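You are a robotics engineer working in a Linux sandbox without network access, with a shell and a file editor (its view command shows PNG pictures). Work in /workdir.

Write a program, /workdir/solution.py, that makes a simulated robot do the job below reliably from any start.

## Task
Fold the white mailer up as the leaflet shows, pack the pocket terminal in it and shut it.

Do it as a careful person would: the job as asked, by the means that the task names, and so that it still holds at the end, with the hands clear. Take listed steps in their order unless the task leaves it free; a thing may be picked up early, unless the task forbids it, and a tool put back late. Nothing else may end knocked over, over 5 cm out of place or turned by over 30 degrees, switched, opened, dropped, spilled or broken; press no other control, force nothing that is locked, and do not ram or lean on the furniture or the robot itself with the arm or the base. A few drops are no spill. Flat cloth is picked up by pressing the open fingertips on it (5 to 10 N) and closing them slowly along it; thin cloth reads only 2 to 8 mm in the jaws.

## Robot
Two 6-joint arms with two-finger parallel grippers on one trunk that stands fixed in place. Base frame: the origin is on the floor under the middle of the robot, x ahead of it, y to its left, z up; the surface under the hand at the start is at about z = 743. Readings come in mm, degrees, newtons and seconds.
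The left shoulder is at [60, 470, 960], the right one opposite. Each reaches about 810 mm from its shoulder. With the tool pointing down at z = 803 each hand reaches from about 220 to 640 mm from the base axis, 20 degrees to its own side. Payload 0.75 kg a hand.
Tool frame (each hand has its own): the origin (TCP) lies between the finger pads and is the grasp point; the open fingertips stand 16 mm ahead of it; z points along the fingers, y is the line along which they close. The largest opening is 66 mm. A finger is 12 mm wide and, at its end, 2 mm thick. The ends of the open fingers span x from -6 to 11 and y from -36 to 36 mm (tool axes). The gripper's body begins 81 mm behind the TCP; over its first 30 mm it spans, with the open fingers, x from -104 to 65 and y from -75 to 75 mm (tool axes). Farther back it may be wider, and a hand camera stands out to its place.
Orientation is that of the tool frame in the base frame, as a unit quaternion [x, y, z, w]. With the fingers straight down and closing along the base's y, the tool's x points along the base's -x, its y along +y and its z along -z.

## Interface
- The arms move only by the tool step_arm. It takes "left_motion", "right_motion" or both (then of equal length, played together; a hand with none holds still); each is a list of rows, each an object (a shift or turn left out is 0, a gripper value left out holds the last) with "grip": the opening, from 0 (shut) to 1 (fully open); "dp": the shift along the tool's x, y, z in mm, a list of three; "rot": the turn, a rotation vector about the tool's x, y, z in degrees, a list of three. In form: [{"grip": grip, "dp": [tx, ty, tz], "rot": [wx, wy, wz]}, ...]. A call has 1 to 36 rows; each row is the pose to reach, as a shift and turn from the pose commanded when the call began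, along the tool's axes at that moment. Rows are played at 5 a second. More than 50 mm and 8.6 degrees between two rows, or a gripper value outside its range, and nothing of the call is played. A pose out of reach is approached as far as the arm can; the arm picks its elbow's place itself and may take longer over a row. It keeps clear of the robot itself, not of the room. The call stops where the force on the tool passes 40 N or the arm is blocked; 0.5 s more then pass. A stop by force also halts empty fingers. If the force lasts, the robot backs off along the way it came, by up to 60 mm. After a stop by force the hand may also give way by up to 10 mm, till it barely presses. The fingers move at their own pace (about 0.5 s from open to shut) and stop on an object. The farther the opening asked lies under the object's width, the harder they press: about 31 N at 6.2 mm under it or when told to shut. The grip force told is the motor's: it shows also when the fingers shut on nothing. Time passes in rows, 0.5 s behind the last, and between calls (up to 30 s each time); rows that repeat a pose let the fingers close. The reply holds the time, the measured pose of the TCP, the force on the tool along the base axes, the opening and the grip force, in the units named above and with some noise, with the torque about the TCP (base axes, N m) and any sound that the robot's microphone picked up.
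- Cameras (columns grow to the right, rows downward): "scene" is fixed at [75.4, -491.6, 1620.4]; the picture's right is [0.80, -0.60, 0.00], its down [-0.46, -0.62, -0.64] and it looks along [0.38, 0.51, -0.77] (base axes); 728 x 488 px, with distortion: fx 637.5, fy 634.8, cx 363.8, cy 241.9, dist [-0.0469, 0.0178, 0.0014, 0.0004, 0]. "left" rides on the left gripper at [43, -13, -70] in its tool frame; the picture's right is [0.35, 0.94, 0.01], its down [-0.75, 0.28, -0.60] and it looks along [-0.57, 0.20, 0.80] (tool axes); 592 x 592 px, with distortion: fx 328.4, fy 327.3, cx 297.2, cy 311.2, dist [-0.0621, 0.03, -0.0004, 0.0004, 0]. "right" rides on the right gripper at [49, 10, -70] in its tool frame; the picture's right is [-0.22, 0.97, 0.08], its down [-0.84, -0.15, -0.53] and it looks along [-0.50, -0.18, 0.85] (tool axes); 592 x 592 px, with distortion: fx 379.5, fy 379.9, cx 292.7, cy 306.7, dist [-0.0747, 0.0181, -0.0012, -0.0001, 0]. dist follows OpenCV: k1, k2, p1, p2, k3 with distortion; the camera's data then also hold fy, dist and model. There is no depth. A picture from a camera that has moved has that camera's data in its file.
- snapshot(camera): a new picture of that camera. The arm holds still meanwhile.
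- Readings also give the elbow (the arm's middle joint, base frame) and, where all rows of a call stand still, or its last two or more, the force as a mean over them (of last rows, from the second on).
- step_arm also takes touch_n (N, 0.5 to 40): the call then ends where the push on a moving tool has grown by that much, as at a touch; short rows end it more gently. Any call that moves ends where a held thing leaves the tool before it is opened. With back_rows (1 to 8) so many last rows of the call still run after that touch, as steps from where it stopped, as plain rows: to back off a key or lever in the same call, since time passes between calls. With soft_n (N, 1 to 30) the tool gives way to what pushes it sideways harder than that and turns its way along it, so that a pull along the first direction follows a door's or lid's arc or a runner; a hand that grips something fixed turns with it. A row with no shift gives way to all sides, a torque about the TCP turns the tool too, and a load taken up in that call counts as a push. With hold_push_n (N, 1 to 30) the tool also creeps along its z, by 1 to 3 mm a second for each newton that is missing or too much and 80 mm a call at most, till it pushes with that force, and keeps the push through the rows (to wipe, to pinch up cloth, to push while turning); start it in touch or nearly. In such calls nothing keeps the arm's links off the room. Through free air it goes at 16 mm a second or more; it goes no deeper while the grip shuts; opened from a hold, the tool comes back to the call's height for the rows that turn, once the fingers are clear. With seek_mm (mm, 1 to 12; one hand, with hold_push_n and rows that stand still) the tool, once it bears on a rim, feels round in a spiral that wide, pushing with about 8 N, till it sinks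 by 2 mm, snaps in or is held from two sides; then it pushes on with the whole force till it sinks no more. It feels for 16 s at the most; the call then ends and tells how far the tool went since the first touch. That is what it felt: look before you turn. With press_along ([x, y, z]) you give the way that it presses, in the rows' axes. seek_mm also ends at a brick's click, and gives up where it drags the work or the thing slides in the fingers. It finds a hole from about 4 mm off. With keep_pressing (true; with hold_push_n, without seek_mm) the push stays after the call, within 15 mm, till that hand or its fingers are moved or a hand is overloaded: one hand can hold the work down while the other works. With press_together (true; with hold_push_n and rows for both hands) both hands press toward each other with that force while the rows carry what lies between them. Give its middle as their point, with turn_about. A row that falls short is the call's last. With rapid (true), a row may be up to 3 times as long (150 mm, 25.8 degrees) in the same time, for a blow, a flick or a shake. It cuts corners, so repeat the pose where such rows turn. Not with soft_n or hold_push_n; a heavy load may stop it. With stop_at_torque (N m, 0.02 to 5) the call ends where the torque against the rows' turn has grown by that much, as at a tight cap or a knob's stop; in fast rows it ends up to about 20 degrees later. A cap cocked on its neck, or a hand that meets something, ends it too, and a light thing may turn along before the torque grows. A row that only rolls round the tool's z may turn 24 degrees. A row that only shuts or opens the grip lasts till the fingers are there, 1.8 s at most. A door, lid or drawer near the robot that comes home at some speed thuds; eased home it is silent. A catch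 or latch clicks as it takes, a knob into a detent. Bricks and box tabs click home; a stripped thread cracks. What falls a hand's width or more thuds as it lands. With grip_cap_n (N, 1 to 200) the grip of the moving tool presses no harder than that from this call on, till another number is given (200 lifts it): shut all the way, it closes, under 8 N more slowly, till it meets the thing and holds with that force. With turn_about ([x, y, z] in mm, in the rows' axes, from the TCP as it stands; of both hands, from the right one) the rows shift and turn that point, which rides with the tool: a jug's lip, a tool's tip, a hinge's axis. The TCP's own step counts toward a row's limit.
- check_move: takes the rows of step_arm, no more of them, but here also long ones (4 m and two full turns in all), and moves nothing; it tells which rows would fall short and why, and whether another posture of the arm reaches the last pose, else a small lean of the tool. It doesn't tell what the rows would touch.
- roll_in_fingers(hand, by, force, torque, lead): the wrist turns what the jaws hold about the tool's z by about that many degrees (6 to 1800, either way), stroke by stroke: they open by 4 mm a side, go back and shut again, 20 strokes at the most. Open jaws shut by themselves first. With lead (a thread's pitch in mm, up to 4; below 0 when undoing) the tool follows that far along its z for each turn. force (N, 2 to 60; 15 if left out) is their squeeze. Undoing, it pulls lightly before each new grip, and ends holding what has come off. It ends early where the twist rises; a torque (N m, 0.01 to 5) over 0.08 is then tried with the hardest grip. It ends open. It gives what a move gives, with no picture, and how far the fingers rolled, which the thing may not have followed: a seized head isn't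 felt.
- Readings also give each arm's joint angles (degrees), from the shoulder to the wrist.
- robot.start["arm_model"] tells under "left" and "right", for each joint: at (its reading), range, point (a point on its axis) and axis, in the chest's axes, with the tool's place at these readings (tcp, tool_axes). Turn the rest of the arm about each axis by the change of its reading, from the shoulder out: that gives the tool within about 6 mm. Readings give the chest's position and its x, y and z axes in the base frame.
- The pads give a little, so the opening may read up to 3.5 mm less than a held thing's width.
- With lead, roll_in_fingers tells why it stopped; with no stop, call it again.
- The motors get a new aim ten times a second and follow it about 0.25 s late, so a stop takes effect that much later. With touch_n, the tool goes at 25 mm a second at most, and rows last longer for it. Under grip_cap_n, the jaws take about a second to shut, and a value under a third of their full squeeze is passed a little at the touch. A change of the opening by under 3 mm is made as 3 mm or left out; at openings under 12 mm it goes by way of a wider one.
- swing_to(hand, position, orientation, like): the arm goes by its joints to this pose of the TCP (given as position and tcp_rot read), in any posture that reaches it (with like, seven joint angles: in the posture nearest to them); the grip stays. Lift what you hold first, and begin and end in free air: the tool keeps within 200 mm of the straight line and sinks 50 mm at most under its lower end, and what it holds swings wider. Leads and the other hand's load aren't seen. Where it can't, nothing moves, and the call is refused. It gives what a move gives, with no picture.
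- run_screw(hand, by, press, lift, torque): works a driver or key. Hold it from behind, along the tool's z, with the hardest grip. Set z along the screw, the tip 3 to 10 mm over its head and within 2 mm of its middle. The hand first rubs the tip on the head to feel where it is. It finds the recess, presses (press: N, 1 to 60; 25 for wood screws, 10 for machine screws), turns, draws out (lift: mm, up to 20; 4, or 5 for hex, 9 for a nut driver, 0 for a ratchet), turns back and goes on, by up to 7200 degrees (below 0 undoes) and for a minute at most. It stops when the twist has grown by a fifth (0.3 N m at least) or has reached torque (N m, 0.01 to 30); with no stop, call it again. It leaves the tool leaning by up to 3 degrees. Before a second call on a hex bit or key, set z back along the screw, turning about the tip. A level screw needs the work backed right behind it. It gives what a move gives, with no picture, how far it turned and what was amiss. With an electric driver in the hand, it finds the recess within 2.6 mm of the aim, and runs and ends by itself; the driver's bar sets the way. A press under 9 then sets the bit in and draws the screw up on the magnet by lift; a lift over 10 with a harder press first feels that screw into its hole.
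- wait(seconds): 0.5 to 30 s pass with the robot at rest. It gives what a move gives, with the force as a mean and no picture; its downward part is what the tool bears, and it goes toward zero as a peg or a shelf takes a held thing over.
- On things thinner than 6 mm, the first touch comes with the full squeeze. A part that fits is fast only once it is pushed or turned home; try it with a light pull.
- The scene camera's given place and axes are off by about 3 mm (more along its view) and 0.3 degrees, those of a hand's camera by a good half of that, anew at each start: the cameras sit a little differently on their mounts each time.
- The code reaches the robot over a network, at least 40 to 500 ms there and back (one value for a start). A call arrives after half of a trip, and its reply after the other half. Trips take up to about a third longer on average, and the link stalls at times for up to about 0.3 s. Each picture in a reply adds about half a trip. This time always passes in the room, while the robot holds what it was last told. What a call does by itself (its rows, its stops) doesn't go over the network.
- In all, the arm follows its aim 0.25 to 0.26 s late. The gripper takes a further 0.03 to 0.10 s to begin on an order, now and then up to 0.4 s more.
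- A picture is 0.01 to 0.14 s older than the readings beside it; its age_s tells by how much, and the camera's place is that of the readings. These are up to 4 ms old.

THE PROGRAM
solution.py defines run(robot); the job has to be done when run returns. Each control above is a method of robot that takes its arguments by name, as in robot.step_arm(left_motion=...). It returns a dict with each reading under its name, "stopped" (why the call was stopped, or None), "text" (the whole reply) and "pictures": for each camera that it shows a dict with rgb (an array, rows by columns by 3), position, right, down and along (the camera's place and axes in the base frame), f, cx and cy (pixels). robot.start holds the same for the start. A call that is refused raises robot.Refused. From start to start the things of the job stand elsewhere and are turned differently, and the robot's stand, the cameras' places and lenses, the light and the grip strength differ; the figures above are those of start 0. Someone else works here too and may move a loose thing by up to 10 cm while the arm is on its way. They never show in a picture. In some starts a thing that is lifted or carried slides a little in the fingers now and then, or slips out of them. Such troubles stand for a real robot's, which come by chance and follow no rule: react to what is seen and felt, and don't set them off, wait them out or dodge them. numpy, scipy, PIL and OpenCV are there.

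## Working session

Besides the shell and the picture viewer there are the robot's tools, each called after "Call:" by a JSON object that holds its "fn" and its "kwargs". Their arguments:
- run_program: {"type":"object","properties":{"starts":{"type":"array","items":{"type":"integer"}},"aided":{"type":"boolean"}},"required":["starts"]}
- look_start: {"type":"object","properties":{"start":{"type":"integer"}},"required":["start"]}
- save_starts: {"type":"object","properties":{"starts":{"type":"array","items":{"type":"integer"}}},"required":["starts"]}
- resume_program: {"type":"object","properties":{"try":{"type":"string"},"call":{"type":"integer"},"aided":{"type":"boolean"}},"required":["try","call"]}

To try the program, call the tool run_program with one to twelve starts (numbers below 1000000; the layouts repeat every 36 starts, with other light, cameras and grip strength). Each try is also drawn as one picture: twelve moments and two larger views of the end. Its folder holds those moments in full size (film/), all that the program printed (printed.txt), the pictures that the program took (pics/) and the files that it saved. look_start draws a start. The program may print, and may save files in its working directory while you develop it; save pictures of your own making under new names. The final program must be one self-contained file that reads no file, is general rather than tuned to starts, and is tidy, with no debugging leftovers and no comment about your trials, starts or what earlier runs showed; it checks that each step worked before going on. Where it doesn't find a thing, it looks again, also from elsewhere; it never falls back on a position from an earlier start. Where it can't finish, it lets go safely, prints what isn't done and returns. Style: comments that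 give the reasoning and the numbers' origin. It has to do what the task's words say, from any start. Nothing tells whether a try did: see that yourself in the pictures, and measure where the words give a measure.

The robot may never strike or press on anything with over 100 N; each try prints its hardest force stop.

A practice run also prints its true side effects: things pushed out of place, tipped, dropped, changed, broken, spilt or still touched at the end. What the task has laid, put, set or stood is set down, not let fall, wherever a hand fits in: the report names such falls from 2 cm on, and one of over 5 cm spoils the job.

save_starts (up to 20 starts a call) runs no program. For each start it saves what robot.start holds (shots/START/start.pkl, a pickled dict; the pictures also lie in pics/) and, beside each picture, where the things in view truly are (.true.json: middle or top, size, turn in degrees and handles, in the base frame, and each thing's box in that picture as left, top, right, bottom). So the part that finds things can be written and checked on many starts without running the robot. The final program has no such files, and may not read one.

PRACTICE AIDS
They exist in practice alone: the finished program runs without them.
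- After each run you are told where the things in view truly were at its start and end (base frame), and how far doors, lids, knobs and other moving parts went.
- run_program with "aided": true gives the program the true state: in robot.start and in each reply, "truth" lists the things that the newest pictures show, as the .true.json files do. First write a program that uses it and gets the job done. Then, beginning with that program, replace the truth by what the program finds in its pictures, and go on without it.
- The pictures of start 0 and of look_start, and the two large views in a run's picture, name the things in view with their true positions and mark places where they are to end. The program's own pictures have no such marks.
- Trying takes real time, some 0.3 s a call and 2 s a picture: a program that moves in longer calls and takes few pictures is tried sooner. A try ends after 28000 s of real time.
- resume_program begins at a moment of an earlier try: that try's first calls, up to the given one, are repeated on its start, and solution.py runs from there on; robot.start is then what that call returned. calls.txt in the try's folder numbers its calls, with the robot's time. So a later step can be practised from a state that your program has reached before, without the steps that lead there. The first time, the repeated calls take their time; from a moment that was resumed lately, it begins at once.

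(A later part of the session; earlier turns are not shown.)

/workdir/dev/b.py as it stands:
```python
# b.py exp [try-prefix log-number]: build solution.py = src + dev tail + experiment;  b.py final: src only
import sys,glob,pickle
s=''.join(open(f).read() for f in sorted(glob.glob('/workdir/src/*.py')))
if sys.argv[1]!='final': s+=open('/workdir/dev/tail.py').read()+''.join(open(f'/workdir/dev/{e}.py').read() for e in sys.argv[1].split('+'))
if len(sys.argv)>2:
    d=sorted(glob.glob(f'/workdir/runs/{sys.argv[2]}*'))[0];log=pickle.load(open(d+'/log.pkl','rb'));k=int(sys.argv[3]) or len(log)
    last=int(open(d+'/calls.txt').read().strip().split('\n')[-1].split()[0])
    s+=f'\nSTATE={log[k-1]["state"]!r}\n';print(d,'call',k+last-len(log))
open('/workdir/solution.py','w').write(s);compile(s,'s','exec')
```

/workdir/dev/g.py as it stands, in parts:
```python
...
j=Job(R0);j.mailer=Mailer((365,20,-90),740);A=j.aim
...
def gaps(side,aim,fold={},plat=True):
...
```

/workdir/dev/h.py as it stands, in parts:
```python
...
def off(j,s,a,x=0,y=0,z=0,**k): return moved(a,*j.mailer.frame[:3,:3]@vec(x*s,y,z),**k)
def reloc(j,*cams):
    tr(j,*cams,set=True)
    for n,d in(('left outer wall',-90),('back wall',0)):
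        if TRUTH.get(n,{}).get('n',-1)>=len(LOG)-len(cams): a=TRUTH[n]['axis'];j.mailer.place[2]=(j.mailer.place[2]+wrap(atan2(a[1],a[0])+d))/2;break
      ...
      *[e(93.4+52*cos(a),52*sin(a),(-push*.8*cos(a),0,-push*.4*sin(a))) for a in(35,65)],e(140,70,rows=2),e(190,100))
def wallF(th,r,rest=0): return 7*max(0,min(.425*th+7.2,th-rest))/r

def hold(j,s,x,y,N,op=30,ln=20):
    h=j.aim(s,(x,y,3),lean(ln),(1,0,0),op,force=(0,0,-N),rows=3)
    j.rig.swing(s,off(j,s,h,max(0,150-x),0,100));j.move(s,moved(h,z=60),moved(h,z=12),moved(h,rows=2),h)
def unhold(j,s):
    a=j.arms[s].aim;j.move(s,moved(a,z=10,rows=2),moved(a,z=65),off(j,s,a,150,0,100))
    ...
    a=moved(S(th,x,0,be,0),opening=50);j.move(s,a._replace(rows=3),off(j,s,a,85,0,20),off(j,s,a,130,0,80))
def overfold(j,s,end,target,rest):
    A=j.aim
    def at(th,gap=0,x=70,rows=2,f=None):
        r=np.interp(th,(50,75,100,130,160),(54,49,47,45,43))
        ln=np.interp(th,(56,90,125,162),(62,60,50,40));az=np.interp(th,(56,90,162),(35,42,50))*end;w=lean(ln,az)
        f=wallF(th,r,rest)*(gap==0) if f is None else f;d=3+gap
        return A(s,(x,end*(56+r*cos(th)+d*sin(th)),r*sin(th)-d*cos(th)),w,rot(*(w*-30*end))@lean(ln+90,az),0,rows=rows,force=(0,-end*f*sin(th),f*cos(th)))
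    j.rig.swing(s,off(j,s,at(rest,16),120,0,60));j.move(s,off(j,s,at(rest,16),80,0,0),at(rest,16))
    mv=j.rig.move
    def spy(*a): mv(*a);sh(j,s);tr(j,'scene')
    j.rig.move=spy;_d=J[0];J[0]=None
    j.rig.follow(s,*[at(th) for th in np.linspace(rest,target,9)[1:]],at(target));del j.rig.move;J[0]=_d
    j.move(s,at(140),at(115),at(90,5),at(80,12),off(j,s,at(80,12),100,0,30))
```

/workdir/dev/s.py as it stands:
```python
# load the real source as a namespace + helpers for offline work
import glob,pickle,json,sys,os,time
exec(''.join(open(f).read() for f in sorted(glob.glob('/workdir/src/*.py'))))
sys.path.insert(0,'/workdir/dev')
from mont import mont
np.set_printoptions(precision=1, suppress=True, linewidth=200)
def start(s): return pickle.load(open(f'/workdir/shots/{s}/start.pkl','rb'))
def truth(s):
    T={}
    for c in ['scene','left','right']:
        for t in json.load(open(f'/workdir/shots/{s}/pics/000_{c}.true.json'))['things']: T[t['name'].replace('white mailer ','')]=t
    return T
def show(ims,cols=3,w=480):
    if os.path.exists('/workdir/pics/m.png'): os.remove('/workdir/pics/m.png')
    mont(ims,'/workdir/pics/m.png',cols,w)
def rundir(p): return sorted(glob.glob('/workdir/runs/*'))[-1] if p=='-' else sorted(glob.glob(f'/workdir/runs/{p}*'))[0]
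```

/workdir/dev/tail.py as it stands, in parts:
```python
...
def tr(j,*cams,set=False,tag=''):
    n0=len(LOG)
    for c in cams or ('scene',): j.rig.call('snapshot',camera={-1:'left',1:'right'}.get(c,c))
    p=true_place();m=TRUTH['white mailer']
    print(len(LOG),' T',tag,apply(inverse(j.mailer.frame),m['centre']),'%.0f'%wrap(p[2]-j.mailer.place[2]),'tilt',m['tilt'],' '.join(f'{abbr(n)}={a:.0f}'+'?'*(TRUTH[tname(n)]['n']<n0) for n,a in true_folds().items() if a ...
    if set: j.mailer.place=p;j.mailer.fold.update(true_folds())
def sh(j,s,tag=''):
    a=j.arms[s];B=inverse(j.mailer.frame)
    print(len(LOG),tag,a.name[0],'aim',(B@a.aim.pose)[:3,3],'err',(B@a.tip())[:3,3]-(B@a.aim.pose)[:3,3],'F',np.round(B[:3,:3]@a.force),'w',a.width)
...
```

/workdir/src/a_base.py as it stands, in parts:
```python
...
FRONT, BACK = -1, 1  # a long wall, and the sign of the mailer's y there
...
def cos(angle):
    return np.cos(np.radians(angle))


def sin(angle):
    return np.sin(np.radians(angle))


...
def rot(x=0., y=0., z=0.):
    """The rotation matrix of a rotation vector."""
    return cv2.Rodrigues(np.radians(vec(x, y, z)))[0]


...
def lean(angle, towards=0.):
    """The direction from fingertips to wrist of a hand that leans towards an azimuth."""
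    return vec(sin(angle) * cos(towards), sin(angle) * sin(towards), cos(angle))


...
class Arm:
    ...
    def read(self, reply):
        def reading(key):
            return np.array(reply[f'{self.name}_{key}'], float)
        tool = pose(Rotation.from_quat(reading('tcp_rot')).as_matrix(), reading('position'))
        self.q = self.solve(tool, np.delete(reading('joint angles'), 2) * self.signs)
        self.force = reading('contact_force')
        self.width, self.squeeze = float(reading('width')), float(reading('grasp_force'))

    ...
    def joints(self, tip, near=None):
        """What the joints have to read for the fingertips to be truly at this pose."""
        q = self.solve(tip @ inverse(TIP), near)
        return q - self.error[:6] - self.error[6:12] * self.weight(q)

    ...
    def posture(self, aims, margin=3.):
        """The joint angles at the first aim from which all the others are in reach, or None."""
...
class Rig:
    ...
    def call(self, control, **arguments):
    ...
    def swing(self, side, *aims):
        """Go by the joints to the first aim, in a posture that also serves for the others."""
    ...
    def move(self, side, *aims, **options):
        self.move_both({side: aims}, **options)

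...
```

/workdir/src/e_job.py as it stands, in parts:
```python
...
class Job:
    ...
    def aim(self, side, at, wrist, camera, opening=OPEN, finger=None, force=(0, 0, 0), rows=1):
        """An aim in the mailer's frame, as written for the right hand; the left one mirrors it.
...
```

```bash
cd /workdir; python - <<'EOF'
s=open('dev/h.py').read()
s=s.replace("return 7*max(0","return 3.5*max(0")
a=s.index('def overfold')
s=s[:a]+'''def overfold(j,s,end,target,rest):
    A=j.aim
    def at(th,gap=0,x=70,rows=2,f=None):
        r=np.interp(th,(50,75,100,130,160),(52,47,45,44,42))-4*(end==FRONT)
        ln=np.interp(th,(56,90,125,162),(62,60,50,40));az=np.interp(th,(56,90,162),(35,42,50));w=lean(ln,az);c=rot(*(w*-30))@lean(ln+90,az)
        if end==FRONT: ln=np.interp(th,(56,90,162),(55,50,30));az=5;w=lean(ln,az);c=lean(ln+90,az);x=84
        f=wallF(th,r,rest)*(gap==0) if f is None else f;d=3+gap
        return A(s,(x,end*(56+r*cos(th)+d*sin(th)),r*sin(th)-d*cos(th)),w,c,0,rows=rows,force=(0,-end*f*sin(th),f*cos(th)))
    P=[off(j,s,at(rest,16),120,0,60),off(j,s,at(rest,16),80,0,0),at(rest,16)]
    j.rig.swing(s,*P,at(90),at(target));j.move(s,*P[1:])
    for th in np.linspace(rest,target,8)[1:]: j.move(s,at(th));sh(j,s,round(th));tr(j,'scene')
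    j.move(s,at(140),at(115),at(90,5),at(80,12),off(j,s,at(80,12),100,0,30))
'''
open('dev/h.py','w').write(s)
EOF
cat > dev/x.py <<'EOF'
def main(j):
    reloc(j,'scene',1)
    hold(j,1,162,0,26,66,25)
    overfold(j,-1,BACK,160,50);unhold(j,1);reloc(j,'scene',-1,1)
EOF
python dev/b.py h+x 027 0
```

```text
/workdir/runs/027_start0 call 56
```

Call:
{"fn": "resume_program", "kwargs": {"try": "027_start0", "call": 56, "aided": true}}

```text
start 0: the program ran to its end; ended at 126 s after 27 calls; force stops 0; side effects: none; picture: runs/028_start0/film.png
truly, at the start (base frame, mm): white mailer middle [321.0, -31.0, 744.0], turned -92.0 degrees; pocket terminal middle [590.0, -297.0, 756.0], turned 93.0 degrees; white mailer inside top [325.0, -31.0, 745.0], turned -92.0 degrees; white mailer right inner wall middle [316.0, -209.0, 744.0], turned to 0.0 degrees (shut 90.0, open 0.0); white mailer right wall top middle [317.0, -181.0, 744.0], turned to 0.0 degrees (shut 90.0, open 0.0); white mailer left outer wall middle [325.0, 91.0, 744.0], turned to 0.0 degrees (shut 90.0, open 0.0); white mailer left back ear middle [405.0, 85.0, 744.0], turned to 0.0 degrees (shut 90.0, open 0.0); white mailer right outer wall middle [318.0, -153.0, 744.0], turned to 0.0 degrees (shut 90.0, open 0.0); white mailer left wall top middle [326.0, 120.0, 744.0], turned to 0.0 degrees (shut 90.0, open 0.0); white mailer back wall middle [404.0, -33.0, 744.0], turned to -0.0 degrees (shut 90.0, open 0.0); white mailer right back ear middle [399.0, -151.0, 744.0], turned to 0.0 degrees (shut 90.0, open 0.0); white mailer left inner wall middle [327.0, 147.0, 744.0], turned to 0.0 degrees (shut 90.0, open 0.0); white mailer left front ear middle [244.0, 89.0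, 744.0], turned to -0.0 degrees (shut 90.0, open 0.0); white mailer front wall middle [240.0, -28.0, 744.0], turned to 0.0 degrees (shut 90.0, open 0.0); white mailer left lid wing middle [490.0, 71.0, 744.0], turned to 0.0 degrees (shut 90.0, open 0.0); white mailer right front ear middle [238.0, -146.0, 744.0], turned to -0.0 degrees (shut 90.0, open 0.0)
truly, at the end (base frame, mm): white mailer middle [362.0, 29.0, 744.0], turned -89.0 degrees; pocket terminal middle [590.0, -297.0, 756.0], turned 93.0 degrees; white mailer inside top [366.0, 29.0, 745.0], turned -89.0 degrees; white mailer left lid wing middle [437.0, 137.0, 851.0], turned to 1.4 degrees (shut 90.0, open 0.0); white mailer left back ear middle [422.0, 148.0, 767.0], turned to -2.0 degrees (shut 90.0, open 0.0); white mailer left inner wall middle [359.0, 207.0, 745.0], turned to 0.9 degrees (shut 90.0, open 0.0); white mailer left wall top middle [359.0, 180.0, 744.0], turned to 1.3 degrees (shut 90.0, open 0.0); white mailer left outer wall middle [360.0, 151.0, 744.0], turned to 0.0 degrees (shut 90.0, open 0.0); white mailer left front ear middle [291.0, 146.0, 765.0], turned to 0.5 degrees (shut 90.0, open 0.0); white mailer right inner wall middle [365.0, -149.0, 744.0], turned to 0.6 degrees (shut 90.0, open 0.0); white mailer lid middle [439.0, 31.0, 849.0], turned to 0.6 degrees (shut 90.0, open 0.0); white mailer back wall middle [423.0, 30.0, 769.0], turned to 78.4 degrees (shut 90.0, open 0.0); white mailer right wall top middle [365.0, -121.0, 744.0], turned to -0.7 degrees (shut 90.0, open 0.0); white mailer tuck flap middle [454.0, 31.0, 925.0], turned to 0.0 degrees (shut 90.0, open 0.0); white mailer right lid wing middle [441.0, -76.0, 851.0], turned to 0.0 degrees (shut 90.0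, open 0.0); white mailer right outer wall middle [364.0, -93.0, 744.0], turned to 0.0 degrees (shut 90.0, open 0.0)
truly, parts that move: white mailer right inner wall turns from 90 (shut) to 0 (open) degrees: 0 at the start, 0 to 0.8 on the way, 0.6 at the end; white mailer right wall top turns from 90 (shut) to 0 (open) degrees: 0 at the start, -0.7 to 4 on the way, -0.7 at the end; white mailer left outer wall turns from 90 (shut) to 0 (open) degrees: 0 at the start, -3 to 0.9 on the way, 0 at the end; white mailer left back ear turns from 90 (shut) to 0 (open) degrees: 0 at the start, -11.5 to 15.4 on the way, -2 at the end; white mailer right outer wall turns from 90 (shut) to 0 (open) degrees: 0 at the start, -4.7 to 2 on the way, 0 at the end; white mailer left wall top turns from 90 (shut) to 0 (open) degrees: 0 at the start, 0 to 1.7 on the way, 1.3 at the end; white mailer back wall turns from 90 (shut) to 0 (open) degrees: -0 at the start, -0 to 147.8 on the way, 78.4 at the end; white mailer right back ear turns from 90 (shut) to 0 (open) degrees: 0 at the start, -11.3 to 0 on the way, -2.5 at the end
2  T  [1. 3. 1.] 1 tilt 0 FW=58 BW=50 LBE=11 RFE=14
9 66 l aim [-70.   78.8  43.3] err [-0.5 -1.3 -3.9] F [ 1.  4. -2.] w 0.0
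10  T  [-0.  0.  3.] -0 tilt 1 FW=58? BW=70 LBE=11 RFE=14
11 81 l aim [-70.   65.9  45.5] err [-0.9 -2.2 -3.5] F [ 2.  5. -2.] w 0.0
12  T  [-0.  0.  3.] -0 tilt 1 FW=58? BW=83 LBE=11 RFE=14
13 97 l aim [-70.   53.4  45.3] err [-1.  -1.9 -3.7] F [2. 6. 0.] w 0.0
14  T  [-0.  0.  1.] -0 tilt 0 FW=58? BW=102 LBE=11 RFE=14
15 113 l aim [-70.   41.5  42.2] err [-1.4 -2.6 -4.2] F [ 3.  6. -0.] w 0.0
16  T  [-0.  0.  2.] -0 tilt 1 FW=58? BW=124 LOW=-3 LWT=2 LBE=6 RFE=14
17 129 l aim [-70.   30.9  36.3] err [-2.1 -1.1 -4.3] F [ 2.  6. -1.] w 0.0
18  T  [-0.  0.  1.] -0 tilt 0 FW=58? BW=138 RFE=14
19 144 l aim [-70.   22.8  27.6] err [-2.7  3.6  1.8] F [1. 6. 5.] w 0.0
20  T  [-0.  0.  1.] -0 tilt 0 FW=58? BW=143 LBE=-4 RFE=14 RBE=-4
21 160 l aim [-70.   17.6  17.2] err [-2.2  6.4  9.2] F [-1.  4. 11.] w 0.0
22  T  [-0.  0.  1.] -0 tilt 0 FW=58? BW=148 LBE=-12 RFE=14 RBE=-11
27  T  [-0.  0.  1.] -0 tilt 0 FW=58? BW=78 LBE=-2 RFE=14? RBE=-11?
```

```bash
cd /workdir; python - <<'EOF'
s=open('dev/h.py').read()
s=s.replace("""    for th in np.linspace(rest,target,8)[1:]: j.move(s,at(th));sh(j,s,round(th));tr(j,'scene')
""","""    j.move(s,*[at(th) for th in np.linspace(rest,140,7)[1:]]);sh(j,s);tr(j,'scene',s)
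    for th,f in((150,8),(155,12),(160,16),(163,20)): j.move(s,at(th,f=f));sh(j,s,f);tr(j,'scene',s)
""")
open('dev/h.py','w').write(s)
EOF
cat > dev/x.py <<'EOF'
def main(j):
    reloc(j,'scene',1)
    hold(j,1,162,0,26,66,25)
    overfold(j,-1,BACK,160,50);tr(j,'scene',-1)
    j.move(-1,off(j,-1,j.arms[-1].aim,50,0,60))
    overfold(j,-1,FRONT,160,58);unhold(j,1);reloc(j,'scene',-1,1)
EOF
python dev/b.py h+x 027 0
```

```text
/workdir/runs/027_start0 call 56
```

Call:
{"fn": "resume_program", "kwargs": {"try": "027_start0", "call": 56, "aided": true}}

```text
start 0: the program ran to its end; ended at 138 s after 42 calls; force stops 1, the hardest at 43 N; side effects: pack box front is still touched; pack box right inner is still touched; pack box left front ear is still touched; picture: runs/029_start0/film.png
truly, at the start (base frame, mm): white mailer middle [321.0, -31.0, 744.0], turned -92.0 degrees; pocket terminal middle [590.0, -297.0, 756.0], turned 93.0 degrees; white mailer inside top [325.0, -31.0, 745.0], turned -92.0 degrees; white mailer right inner wall middle [316.0, -209.0, 744.0], turned to 0.0 degrees (shut 90.0, open 0.0); white mailer right wall top middle [317.0, -181.0, 744.0], turned to 0.0 degrees (shut 90.0, open 0.0); white mailer left outer wall middle [325.0, 91.0, 744.0], turned to 0.0 degrees (shut 90.0, open 0.0); white mailer left back ear middle [405.0, 85.0, 744.0], turned to 0.0 degrees (shut 90.0, open 0.0); white mailer right outer wall middle [318.0, -153.0, 744.0], turned to 0.0 degrees (shut 90.0, open 0.0); white mailer left wall top middle [326.0, 120.0, 744.0], turned to 0.0 degrees (shut 90.0, open 0.0); white mailer back wall middle [404.0, -33.0, 744.0], turned to -0.0 degrees (shut 90.0, open 0.0); white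 mailer right back ear middle [399.0, -151.0, 744.0], turned to 0.0 degrees (shut 90.0, open 0.0); white mailer left inner wall middle [327.0, 147.0, 744.0], turned to 0.0 degrees (shut 90.0, open 0.0); white mailer left front ear middle [244.0, 89.0, 744.0], turned to -0.0 degrees (shut 90.0, open 0.0); white mailer front wall middle [240.0, -28.0, 744.0], turned to 0.0 degrees (shut 90.0, open 0.0); white mailer left lid wing middle [490.0, 71.0, 744.0], turned to 0.0 degrees (shut 90.0, open 0.0); white mailer right front ear middle [238.0, -146.0, 744.0], turned to -0.0 degrees (shut 90.0, open 0.0)
truly, at the end (base frame, mm): white mailer middle [364.0, 29.0, 744.0], turned -90.0 degrees; pocket terminal middle [590.0, -297.0, 756.0], turned 93.0 degrees; white mailer inside top [368.0, 29.0, 745.0], turned -90.0 degrees; white mailer right wall top middle [365.0, -121.0, 744.0], turned to -0.6 degrees (shut 90.0, open 0.0); white mailer right inner wall middle [365.0, -149.0, 744.0], turned to 0.5 degrees (shut 90.0, open 0.0); white mailer left front ear middle [321.0, 138.0, 771.0], turned to -49.1 degrees (shut 90.0, open 0.0); white mailer right outer wall middle [365.0, -93.0, 744.0], turned to 0.0 degrees (shut 90.0, open 0.0); white mailer left outer wall middle [363.0, 151.0, 744.0], turned to 1.0 degrees (shut 90.0, open 0.0); white mailer right front ear middle [323.0, -80.0, 771.0], turned to -52.0 degrees (shut 90.0, open 0.0); white mailer left wall top middle [363.0, 180.0, 745.0], turned to 1.2 degrees (shut 90.0, open 0.0); white mailer right back ear middle [429.0, -86.0, 768.0], turned to -20.2 degrees (shut 90.0, open 0.0); white mailer front wall middle [331.0, 29.0, 755.0], turned to 155.0 degrees (shut 90.0, open 0.0); white mailer left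 inner wall middle [362.0, 207.0, 746.0], turned to 1.3 degrees (shut 90.0, open 0.0); white mailer left back ear middle [427.0, 146.0, 768.0], turned to -20.2 degrees (shut 90.0, open 0.0); white mailer left lid wing middle [417.0, 137.0, 853.0], turned to 1.4 degrees (shut 90.0, open 0.0); white mailer right lid wing middle [420.0, -77.0, 853.0], turned to 0.0 degrees (shut 90.0, open 0.0)
truly, parts that move: white mailer right inner wall turns from 90 (shut) to 0 (open) degrees: 0 at the start, 0 to 1.3 on the way, 0.5 at the end; white mailer right wall top turns from 90 (shut) to 0 (open) degrees: 0 at the start, -0.7 to 1.6 on the way, -0.6 at the end; white mailer left outer wall turns from 90 (shut) to 0 (open) degrees: 0 at the start, -0.2 to 1 on the way, 1 at the end; white mailer left back ear turns from 90 (shut) to 0 (open) degrees: 0 at the start, -40.2 to 10.8 on the way, -20.2 at the end; white mailer right outer wall turns from 90 (shut) to 0 (open) degrees: 0 at the start, -3.6 to 2 on the way, 0 at the end; white mailer left wall top turns from 90 (shut) to 0 (open) degrees: 0 at the start, 0 to 1.3 on the way, 1.2 at the end; white mailer back wall turns from 90 (shut) to 0 (open) degrees: -0 at the start, -0 to 157.3 on the way, 90.8 at the end; white mailer right back ear turns from 90 (shut) to 0 (open) degrees: 0 at the start, -40.1 to 0 on the way, -20.2 at the end
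2  T  [1. 3. 1.] 1 tilt 0 FW=58 BW=50 LBE=11 RFE=14
9  l aim [-70.   24.7  30.2] err [-1.9  2.5 -0.2] F [3. 7. 2.] w 0.0
11  T  [-0.  0.  1.] -0 tilt 0 FW=58? BW=142 LBE=-3 RFE=14 RBE=-4
12 8 l aim [-70.   20.5  23.9] err [-1.9  4.3  3.3] F [0. 6. 7.] w 0.0
14  T  [-0.  0.  1.] -0 tilt 0 FW=58? BW=147 LBE=-10 RFE=14 RBE=-10
15 12 l aim [-70.   18.9  20.6] err [-2.   4.4  4.1] F [ 2.  7. 10.] w 0.0
17  T  [-0.  0.  1.] -0 tilt 0 FW=58? BW=151 LBE=-20 RFE=14 RBE=-20
18 16 l aim [-70.   17.6  17.2] err [-1.9  4.5  5.9] F [ 1.  8. 14.] w 0.0
20  T  [-0.  0.  1.] -0 tilt 0 FW=58? BW=154 LBE=-29 RFE=14 RBE=-29
21 20 l aim [-70.   16.7  15.1] err [-2.   4.4  5.9] F [ 1.  6. 18.] w 0.0
23  T  [-0.  0.  1.] -0 tilt 0 FW=58? BW=157 LBE=-40 RFE=14 RBE=-40
26  T  [-0.  0.  1.] -0 tilt 0 FW=58 BW=91 LBE=-20 RFE=14 RBE=-20
30  l aim [-84.  -27.8  27.6] err [ 1.2 -6.  -2.9] F [-1. -6.  5.] w 0.0
32  T  [0. 2. 2.] -0 tilt 1 FW=140 BW=91? LFE=-2 LBE=-20 ROW=-3 RBE=-20
33 8 l aim [-84.  -24.   21.9] err [ 1.5 -6.8 -0.2] F [ -5. -11.  14.] w 0.0
35  T  [0. 2. 1.] -0 tilt 0 FW=147 BW=91? LFE=-9 LBE=-20 RFE=-9 RBE=-20
36 12 l aim [-84.  -22.5  18.9] err [ 1.6 -6.8  0.3] F [ -6. -10.  18.] w 0.0
38  T  [0. 2. 1.] -0 tilt 0 FW=152 BW=91? LFE=-22 LBE=-20 RFE=-23 RBE=-20
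39 16 l aim [-84.  -21.3  15.8] err [ 1.4 -6.7  1.1] F [ -6. -11.  22.] w 0.0
41  T  [0. 2. 1.] -0 tilt 0 FW=157 BW=91? LFE=-35 LBE=-20 RFE=-35 RBE=-20
ene',-1,1)
    ~~~~~~~~^^^^^^^^^^^^^^^^^^^
  File "solution.py", line 801, in overfold
    for th,f in((150,8),(155,12),(160,16),(163,20)): j.move(s,at(th,f=f));sh(j,s,f);tr(j,'scene',s)
                                                     ~~~~~~^^^^^^^^^^^^^^
  File "solution.py", line 294, in move
    self.move_both({side: aims}, **options)
    ~~~~~~~~~~~~~~^^^^^^^^^^^^^^^^^^^^^^^^^
  File "solution.py", line 335, in move_both
    self.heed_stop(self.call('step_arm', **motions, **options), rows)
    ~~~~~~~~~~~~~~^^^^^^^^^^^^^^^^^^^^^^^^^^^^^^^^^^^^^^^^^^^^^^^^^^^
  File "solution.py", line 342, in heed_stop
    raise Setback(f'the arm was stopped: {reply["stopped"] or "out of reach"}')
<run_path>.Setback: the arm was stopped: stopped in row 2 (left hand): the force on the tool passed its limit at 43 N (the readings are from after the stop); the commanded pose is now the measured one
```

```bash
cd /workdir
python - <<'EOF'
s=open('dev/h.py').read()
s=s.replace("""    for th,f in((150,8),(155,12),(160,16),(163,20)): j.move(s,at(th,f=f));sh(j,s,f);tr(j,'scene',s)
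    j.move(s,at(140),at(115),at(90,5),at(80,12),off""","""    for w in(.5,3,10,30,.5,.5):
        j.move(s,*[at(th) for th in (80,100,120,140)]);j.rig.call('wait',seconds=w);tr(j,'scene',tag=w)
        j.move(s,at(115),at(90,5),at(65,12),at(55,16));tr(j,'scene')
    j.move(s,off""").replace("off(j,s,at(80,12),100,0,30)","off(j,s,at(55,16),100,0,30)")
open('dev/h.py','w').write(s)
EOF
cat > dev/x.py <<'EOF'
def main(j):
    reloc(j,'scene',1)
    hold(j,1,162,0,26,66,25)
    overfold(j,-1,BACK,160,50);tr(j,'scene',-1)
EOF
python dev/b.py h+x 027 0
```

```text
/workdir/runs/027_start0 call 56
```

Call:
{"fn": "resume_program", "kwargs": {"try": "027_start0", "call": 56, "aided": true}}

```text
start 0: the program ran to its end; ended at 195 s after 44 calls; force stops 0; side effects: pack box right inner is still touched; picture: runs/030_start0/film.png
truly, at the start (base frame, mm): white mailer middle [321.0, -31.0, 744.0], turned -92.0 degrees; pocket terminal middle [590.0, -297.0, 756.0], turned 93.0 degrees; white mailer inside top [325.0, -31.0, 745.0], turned -92.0 degrees; white mailer right inner wall middle [316.0, -209.0, 744.0], turned to 0.0 degrees (shut 90.0, open 0.0); white mailer right wall top middle [317.0, -181.0, 744.0], turned to 0.0 degrees (shut 90.0, open 0.0); white mailer left outer wall middle [325.0, 91.0, 744.0], turned to 0.0 degrees (shut 90.0, open 0.0); white mailer left back ear middle [405.0, 85.0, 744.0], turned to 0.0 degrees (shut 90.0, open 0.0); white mailer right outer wall middle [318.0, -153.0, 744.0], turned to 0.0 degrees (shut 90.0, open 0.0); white mailer left wall top middle [326.0, 120.0, 744.0], turned to 0.0 degrees (shut 90.0, open 0.0); white mailer back wall middle [404.0, -33.0, 744.0], turned to -0.0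 degrees (shut 90.0, open 0.0); white mailer right back ear middle [399.0, -151.0, 744.0], turned to 0.0 degrees (shut 90.0, open 0.0); white mailer left inner wall middle [327.0, 147.0, 744.0], turned to 0.0 degrees (shut 90.0, open 0.0); white mailer left front ear middle [244.0, 89.0, 744.0], turned to -0.0 degrees (shut 90.0, open 0.0); white mailer front wall middle [240.0, -28.0, 744.0], turned to 0.0 degrees (shut 90.0, open 0.0); white mailer left lid wing middle [490.0, 71.0, 744.0], turned to 0.0 degrees (shut 90.0, open 0.0); white mailer right front ear middle [238.0, -146.0, 744.0], turned to -0.0 degrees (shut 90.0, open 0.0)
truly, at the end (base frame, mm): white mailer middle [362.0, 29.0, 744.0], turned -89.0 degrees; pocket terminal middle [590.0, -297.0, 756.0], turned 93.0 degrees; white mailer inside top [366.0, 29.0, 745.0], turned -89.0 degrees; white mailer right inner wall middle [365.0, -149.0, 744.0], turned to 0.7 degrees (shut 90.0, open 0.0); white mailer right wall top middle [365.0, -121.0, 744.0], turned to -0.7 degrees (shut 90.0, open 0.0); white mailer right outer wall middle [364.0, -93.0, 744.0], turned to 0.0 degrees (shut 90.0, open 0.0); white mailer right back ear middle [422.0, -87.0, 768.0], turned to -0.9 degrees (shut 90.0, open 0.0); white mailer right front ear middle [300.0, -89.0, 767.0], turned to 13.5 degrees (shut 90.0, open 0.0); white mailer left back ear middle [418.0, 148.0, 768.0], turned to -2.1 degrees (shut 90.0, open 0.0); white mailer left lid wing middle [423.0, 137.0, 852.0], turned to 1.2 degrees (shut 90.0, open 0.0); white mailer right lid wing middle [428.0, -76.0, 852.0], turned to -0.0 degrees (shut 90.0, open 0.0); white mailer left inner wall middle [358.0, 208.0, 744.0], turned to 0.6 degrees (shut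 90.0, open 0.0); white mailer left wall top middle [359.0, 180.0, 744.0], turned to 0.8 degrees (shut 90.0, open 0.0); white mailer left outer wall middle [359.0, 151.0, 744.0], turned to 0.0 degrees (shut 90.0, open 0.0); white mailer back wall middle [420.0, 31.0, 770.0], turned to 85.3 degrees (shut 90.0, open 0.0); white mailer front wall middle [292.0, 28.0, 765.0], turned to 57.8 degrees (shut 90.0, open 0.0)
truly, parts that move: white mailer right inner wall turns from 90 (shut) to 0 (open) degrees: 0 at the start, 0 to 0.8 on the way, 0.7 at the end; white mailer right wall top turns from 90 (shut) to 0 (open) degrees: 0 at the start, -0.8 to 1.3 on the way, -0.7 at the end; white mailer left outer wall turns from 90 (shut) to 0 (open) degrees: 0 at the start, -0.2 to 0.9 on the way, 0 at the end; white mailer left back ear turns from 90 (shut) to 0 (open) degrees: 0 at the start, -11.6 to 10.8 on the way, -2.1 at the end; white mailer right outer wall turns from 90 (shut) to 0 (open) degrees: 0 at the start, 0 to 2 on the way, 0 at the end; white mailer left wall top turns from 90 (shut) to 0 (open) degrees: 0 at the start, 0 to 1.3 on the way, 0.8 at the end; white mailer back wall turns from 90 (shut) to 0 (open) degrees: -0 at the start, -0 to 145.1 on the way, 85.3 at the end; white mailer right back ear turns from 90 (shut) to 0 (open) degrees: 0 at the start, -9.8 to 0 on the way, -0.9 at the end
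2  T  [1. 3. 1.] 1 tilt 0 FW=58 BW=50 LBE=11 RFE=14
9  l aim [-70.   24.7  30.2] err [-2.   2.6 -0.1] F [2. 7. 2.] w 0.0
11  T  [-0.  0.  1.] -0 tilt 0 FW=58? BW=142 LBE=-3 RFE=14 RBE=-3
14  T 0.5 [-0.  0.  1.] -0 tilt 0 FW=58? BW=143 LBE=-6 RFE=14 RBE=-6
16  T  [-0.  0.  1.] -0 tilt 0 FW=58? BW=77 LBE=2 RFE=14
19  T 3 [-0.  0.  1.] -0 tilt 0 FW=58? BW=144 LBE=-8 RFE=14 RBE=-8
21  T  [-0.  0.  1.] -0 tilt 0 FW=58? BW=83 RFE=14
24  T 10 [-0.  0.  1.] -0 tilt 0 FW=58? BW=145 LBE=-11 RFE=14 RBE=-10
26  T  [-0.  0.  1.] -0 tilt 0 FW=58? BW=85 LBE=-2 RFE=14
29  T 30 [-0.  0.  1.] -0 tilt 0 FW=58? BW=145 LBE=-12 RFE=14 RBE=-10
31  T  [-0.  0.  1.] -0 tilt 0 FW=58? BW=85 LBE=-2 RFE=14
34  T 0.5 [-0.  0.  1.] -0 tilt 0 FW=58? BW=144 LBE=-7 RFE=14 RBE=-7
36  T  [-0.  0.  1.] -0 tilt 0 FW=58? BW=85 LBE=-2 RFE=14
39  T 0.5 [-0.  0.  1.] -0 tilt 0 FW=58? BW=144 LBE=-8 RFE=14 RBE=-7
41  T  [-0.  0.  1.] -0 tilt 0 FW=58? BW=85 LBE=-2 RFE=14
44  T  [-0.  0.  1.] -0 tilt 0 FW=58 BW=85 LBE=-2 RFE=14
```

```bash
cd /workdir
cat > dev/t.py <<'EOF'
from g import *
def best(side,steps,op=0,lns=range(0,70,10),azs=range(-60,50,15),cas=range(-180,180,30),skip=(),n=6,finger=None,sing=18):
    res=[]
    for ln in lns:
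      for az in azs:
        for ca in cas:
          w=lean(ln,az);c=rot(*(w*ca))@lean(ln+90,az);H=[A(side,at,w,c,op,finger) for at,_ in steps]
          Q=np.array([j.arms[side].joints(h.pose) for h in H])
          if j.arms[side].posture(H) is None or Q[:,4].min()<sing: continue
          G={k+(i,):v*(1 if k[0][0] in 'tf' else .5) for i,(h,(_,fold)) in enumerate(zip(H,steps)) for k,v in gaps(side,h,fold).items() if not(k[0][0] in 'tf' and k[1] in skip)};k=min(G,key=G.get)
          res.append((round(G[k],1),ln,az,ca,k,np.round(Q[0]),np.round(Q[-1])))
    for r in sorted(res,key=lambda r:-r[0])[:n]: print('   ',*r)
if __name__=='__main__':
  for end,e,o in((1,'RBE',{}),(-1,'RFE',{'RBE':90})):
    print(e);r=36
    best(1,[((93.4+r*cos(p)+4*sin(p),end*(59-r*sin(p)+4*cos(p)),30),{'BW':85,'FW':85,e:p,**o}) for p in(-15,45,90,125,152)],skip=(e,))
EOF
cd dev; sed -n '/^def best/,/^if __name__/p' t.py | grep -v __name__ >> g.py; time python t.py
```

```text
RBE
    5.8 50 -30 -90 ('rail', 'RLW', 0) [ 36.  35. 115. 134.  25. -63.] [ 47.  37. 111. 150.  20. -70.]
    5.8 50 -30 90 ('rail', 'RLW', 0) [ 37.  35. 116. 136.  25. 116.] [ 48.  37. 112. 152.  20. 109.]
    5.3 50 -45 120 ('motor', 'RFE', 4) [ 44.  34. 118. 178.  23.  61.] [  54.   37.  112. -159.   20.   46.]
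    5.2 50 -45 150 ('d405', 'RFE', 4) [ 44.  35. 118. 177.  23.  32.] [  54.   37.  112. -159.   20.   16.]
    4.9 50 -60 150 ('motor', 'RFE', 4) [  50.   35.  116. -141.   25.    7.] [  60.   38.  108. -118.   26.   -9.]
    4.1 50 -30 -180 ('rail', 'RLW', 4) [ 37.  35. 116. 136.  26.  26.] [ 47.  37. 112. 151.  21.  19.]
RFE
    8.3 10 30 60 ('f+1', 'FW', 4) [  53.   29.  105.   14.   43. -137.] [  54.   40.   85.   12.   52. -132.]
    6.9 50 15 60 ('t+1', 'FW', 4) [ 37.  33. 122.  88.  45. 154.] [ 41.  39. 106.  82.  44. 168.]
    6.8 20 15 90 ('cam', 'RLW', 3) [  49.   27.  113.   31.   33. -171.] [  51.   36.   94.   25.   40. -162.]
    6.6 0 -60 150 ('f-1', 'FW', 4) [  58.   31.  101.    0.   48. -122.] [  58.   42.   79.    0.   59. -122.]
    6.6 0 -30 120 ('f+1', 'FW', 4) [  58.   31.  101.    0.   48. -122.] [  58.   42.   79.    0.   59. -122.]
    6.6 0 0 90 ('f+1', 'FW', 4) [  58.   31.  101.    0.   48. -122.] [  58.   42.   79.    0.   59. -122.]
real	0m18.796s
user	0m18.854s
sys	0m0.068s
```

```bash
cd /workdir; python - <<'EOF'
s=open('dev/h.py').read()
a=s.index("    j.move(s,*[at(th) for th in np.linspace(rest,140")
s=s[:a]+'''    j.move(s,*[at(th) for th in np.linspace(rest,target,7)[1:]]);j.rig.call('wait',seconds=9);sh(j,s);tr(j,'scene')
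    j.move(s,at(115),at(90,8),at(75,16),off(j,s,at(75,16),90,0,20),off(j,s,at(75,16),150,0,80))
def ear(j,s,end,top=150):
    ln,az,ca=(55,-25,90) if end==BACK else(52,15,-120);w=lean(ln,az);c=rot(*(w*ca))@lean(ln+90,az);r=36
    at=lambda p,z=30,rows=2:j.aim(s,(93.4+r*cos(p)+4*sin(p),end*(59-r*sin(p)+4*cos(p)),z),w,c,0,rows=rows)
    P=[off(j,s,at(-25),100,0,70),off(j,s,at(-25),45,0,5),at(-25),*[at(p) for p in np.linspace(0,top,8)]]
    j.rig.swing(s,*P);j.move(s,*P[1:]);j.rig.call('wait',seconds=8);sh(j,s);tr(j,'scene',s)
    j.move(s,at(120),at(90),at(65),off(j,s,at(65),50,0,10),off(j,s,at(65),110,0,70))
'''
open('dev/h.py','w').write(s)
EOF
cat > dev/x.py <<'EOF'
def main(j):
    j.move(-1,off(j,-1,j.arms[-1].aim,50,0,60))
    overfold(j,-1,FRONT,144,58)
    ear(j,-1,BACK);ear(j,-1,FRONT);unhold(j,1);reloc(j,'scene',-1,1)
    hold(j,-1,162,0,20,66,25);ear(j,1,BACK);ear(j,1,FRONT);unhold(j,-1);reloc(j,'scene',-1,1)
EOF
python dev/b.py h+x 030 0
```

```text
/workdir/runs/030_start0 call 100
```

Call:
{"fn": "resume_program", "kwargs": {"try": "030_start0", "call": 100, "aided": true}}

```text
start 0: the program ran to its end; ended at 318 s after 49 calls; force stops 0; side effects: none; picture: runs/031_start0/film.png
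truly, at the start (base frame, mm): white mailer middle [321.0, -31.0, 744.0], turned -92.0 degrees; pocket terminal middle [590.0, -297.0, 756.0], turned 93.0 degrees; white mailer inside top [325.0, -31.0, 745.0], turned -92.0 degrees; white mailer right inner wall middle [316.0, -209.0, 744.0], turned to 0.0 degrees (shut 90.0, open 0.0); white mailer right wall top middle [317.0, -181.0, 744.0], turned to 0.0 degrees (shut 90.0, open 0.0); white mailer left outer wall middle [325.0, 91.0, 744.0], turned to 0.0 degrees (shut 90.0, open 0.0); white mailer left back ear middle [405.0, 85.0, 744.0], turned to 0.0 degrees (shut 90.0, open 0.0); white mailer right outer wall middle [318.0, -153.0, 744.0], turned to 0.0 degrees (shut 90.0, open 0.0); white mailer left wall top middle [326.0, 120.0, 744.0], turned to 0.0 degrees (shut 90.0, open 0.0); white mailer back wall middle [404.0, -33.0, 744.0], turned to -0.0 degrees (shut 90.0, open 0.0); white mailer right back ear middle [399.0, -151.0, 744.0], turned to 0.0 degrees (shut 90.0, open 0.0); white mailer left inner wall middle [327.0, 147.0, 744.0], turned to 0.0 degrees (shut 90.0, open 0.0); white mailer left front ear middle [244.0, 89.0, 744.0], turned to -0.0 degrees (shut 90.0, open 0.0); white mailer front wall middle [240.0, -28.0, 744.0], turned to 0.0 degrees (shut 90.0, open 0.0); white mailer left lid wing middle [490.0, 71.0, 744.0], turned to 0.0 degrees (shut 90.0, open 0.0); white mailer right front ear middle [238.0, -146.0, 744.0], turned to -0.0 degrees (shut 90.0, open 0.0)
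truly, at the end (base frame, mm): white mailer middle [364.0, 29.0, 744.0], turned -89.0 degrees; pocket terminal middle [590.0, -297.0, 756.0], turned 93.0 degrees; white mailer inside top [368.0, 29.0, 745.0], turned -89.0 degrees; white mailer right inner wall middle [366.0, -149.0, 745.0], turned to 0.5 degrees (shut 90.0, open 0.0); white mailer right wall top middle [365.0, -121.0, 745.0], turned to -0.6 degrees (shut 90.0, open 0.0); white mailer right outer wall middle [365.0, -93.0, 744.0], turned to 0.9 degrees (shut 90.0, open 0.0); white mailer right front ear middle [326.0, -66.0, 773.0], turned to 87.3 degrees (shut 90.0, open 0.0); white mailer right lid wing middle [452.0, -76.0, 848.0], turned to -0.0 degrees (shut 90.0, open 0.0); white mailer right back ear middle [404.0, -65.0, 774.0], turned to 87.0 degrees (shut 90.0, open 0.0); white mailer left inner wall middle [362.0, 208.0, 744.0], turned to 0.5 degrees (shut 90.0, open 0.0); white mailer left wall top middle [362.0, 180.0, 744.0], turned to -0.4 degrees (shut 90.0, open 0.0); white mailer left outer wall middle [362.0, 151.0, 744.0], turned to 0.0 degrees (shut 90.0, open 0.0); white mailer left lid wing middle [449.0, 137.0, 848.0], turned to 1.2 degrees (shut 90.0, open 0.0); white mailer left back ear middle [403.0, 127.0, 774.0], turned to 81.8 degrees (shut 90.0, open 0.0); white mailer left front ear middle [324.0, 123.0, 773.0], turned to 88.6 degrees (shut 90.0, open 0.0); white mailer front wall middle [301.0, 29.0, 769.0], turned to 76.1 degrees (shut 90.0, open 0.0)
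truly, parts that move: white mailer right inner wall turns from 90 (shut) to 0 (open) degrees: 0 at the start, 0 to 0.8 on the way, 0.5 at the end; white mailer right wall top turns from 90 (shut) to 0 (open) degrees: 0 at the start, -0.8 to 1.3 on the way, -0.6 at the end; white mailer left outer wall turns from 90 (shut) to 0 (open) degrees: 0 at the start, -0.3 to 0.9 on the way, 0 at the end; white mailer left back ear turns from 90 (shut) to 0 (open) degrees: 0 at the start, -11.6 to 138.2 on the way, 81.8 at the end; white mailer right outer wall turns from 90 (shut) to 0 (open) degrees: 0 at the start, -2 to 2 on the way, 0.9 at the end; white mailer left wall top turns from 90 (shut) to 0 (open) degrees: 0 at the start, -0.4 to 1.3 on the way, -0.4 at the end; white mailer back wall turns from 90 (shut) to 0 (open) degrees: -0 at the start, -0 to 145.1 on the way, 73 at the end; white mailer right back ear turns from 90 (shut) to 0 (open) degrees: 0 at the start, -9.8 to 146.7 on the way, 87 at the end
5  l aim [-84.  -26.2  25.4] err [ 2.  -6.1 -3.2] F [-1. -5.  4.] w 0.0
6  T  [-1.  2.  1.] -0 tilt 0 FW=145 BW=85? LFE=-9 LBE=-2 RFE=-11
12  l aim [-64.2  37.5  30. ] err [-1.7 -0.5 -2.1] F [-2. -2.  2.] w 0.0
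14  T  [-1.  2.  1.] -0 tilt 0 FW=86 BW=74 LFE=2 LBE=138
20  l aim [-64.2 -37.5  30. ] err [-2.1 -0.2 -3.5] F [ 1.  1. -1.] w 0.0
22  T  [-1.  2.  1.] -0 tilt 0 FW=75 BW=74 LFE=149 LBE=82
27  T  [0. 1. 1.] -0 tilt 0 FW=75 BW=74? LFE=89 LBE=82
34  r aim [64.2 37.5 30. ] err [ 0.3 -0.1 -1.9] F [ 2. -2.  1.] w 0.0
36  T  [0. 1. 1.] 0 tilt 0 FW=75? BW=73 LFE=89 LBE=82 RBE=147
42  r aim [ 64.2 -37.5  30. ] err [ 1.7  0.7 -2.5] F [-1.  2. -0.] w 0.0
44  T  [0. 1. 1.] 0 tilt 0 FW=76 BW=73 LFE=89 LBE=82 RFE=147 RBE=87
49  T  [0. 1. 1.] 0 tilt 0 FW=76 BW=73? LFE=89 LBE=82 RFE=87 RBE=87
```

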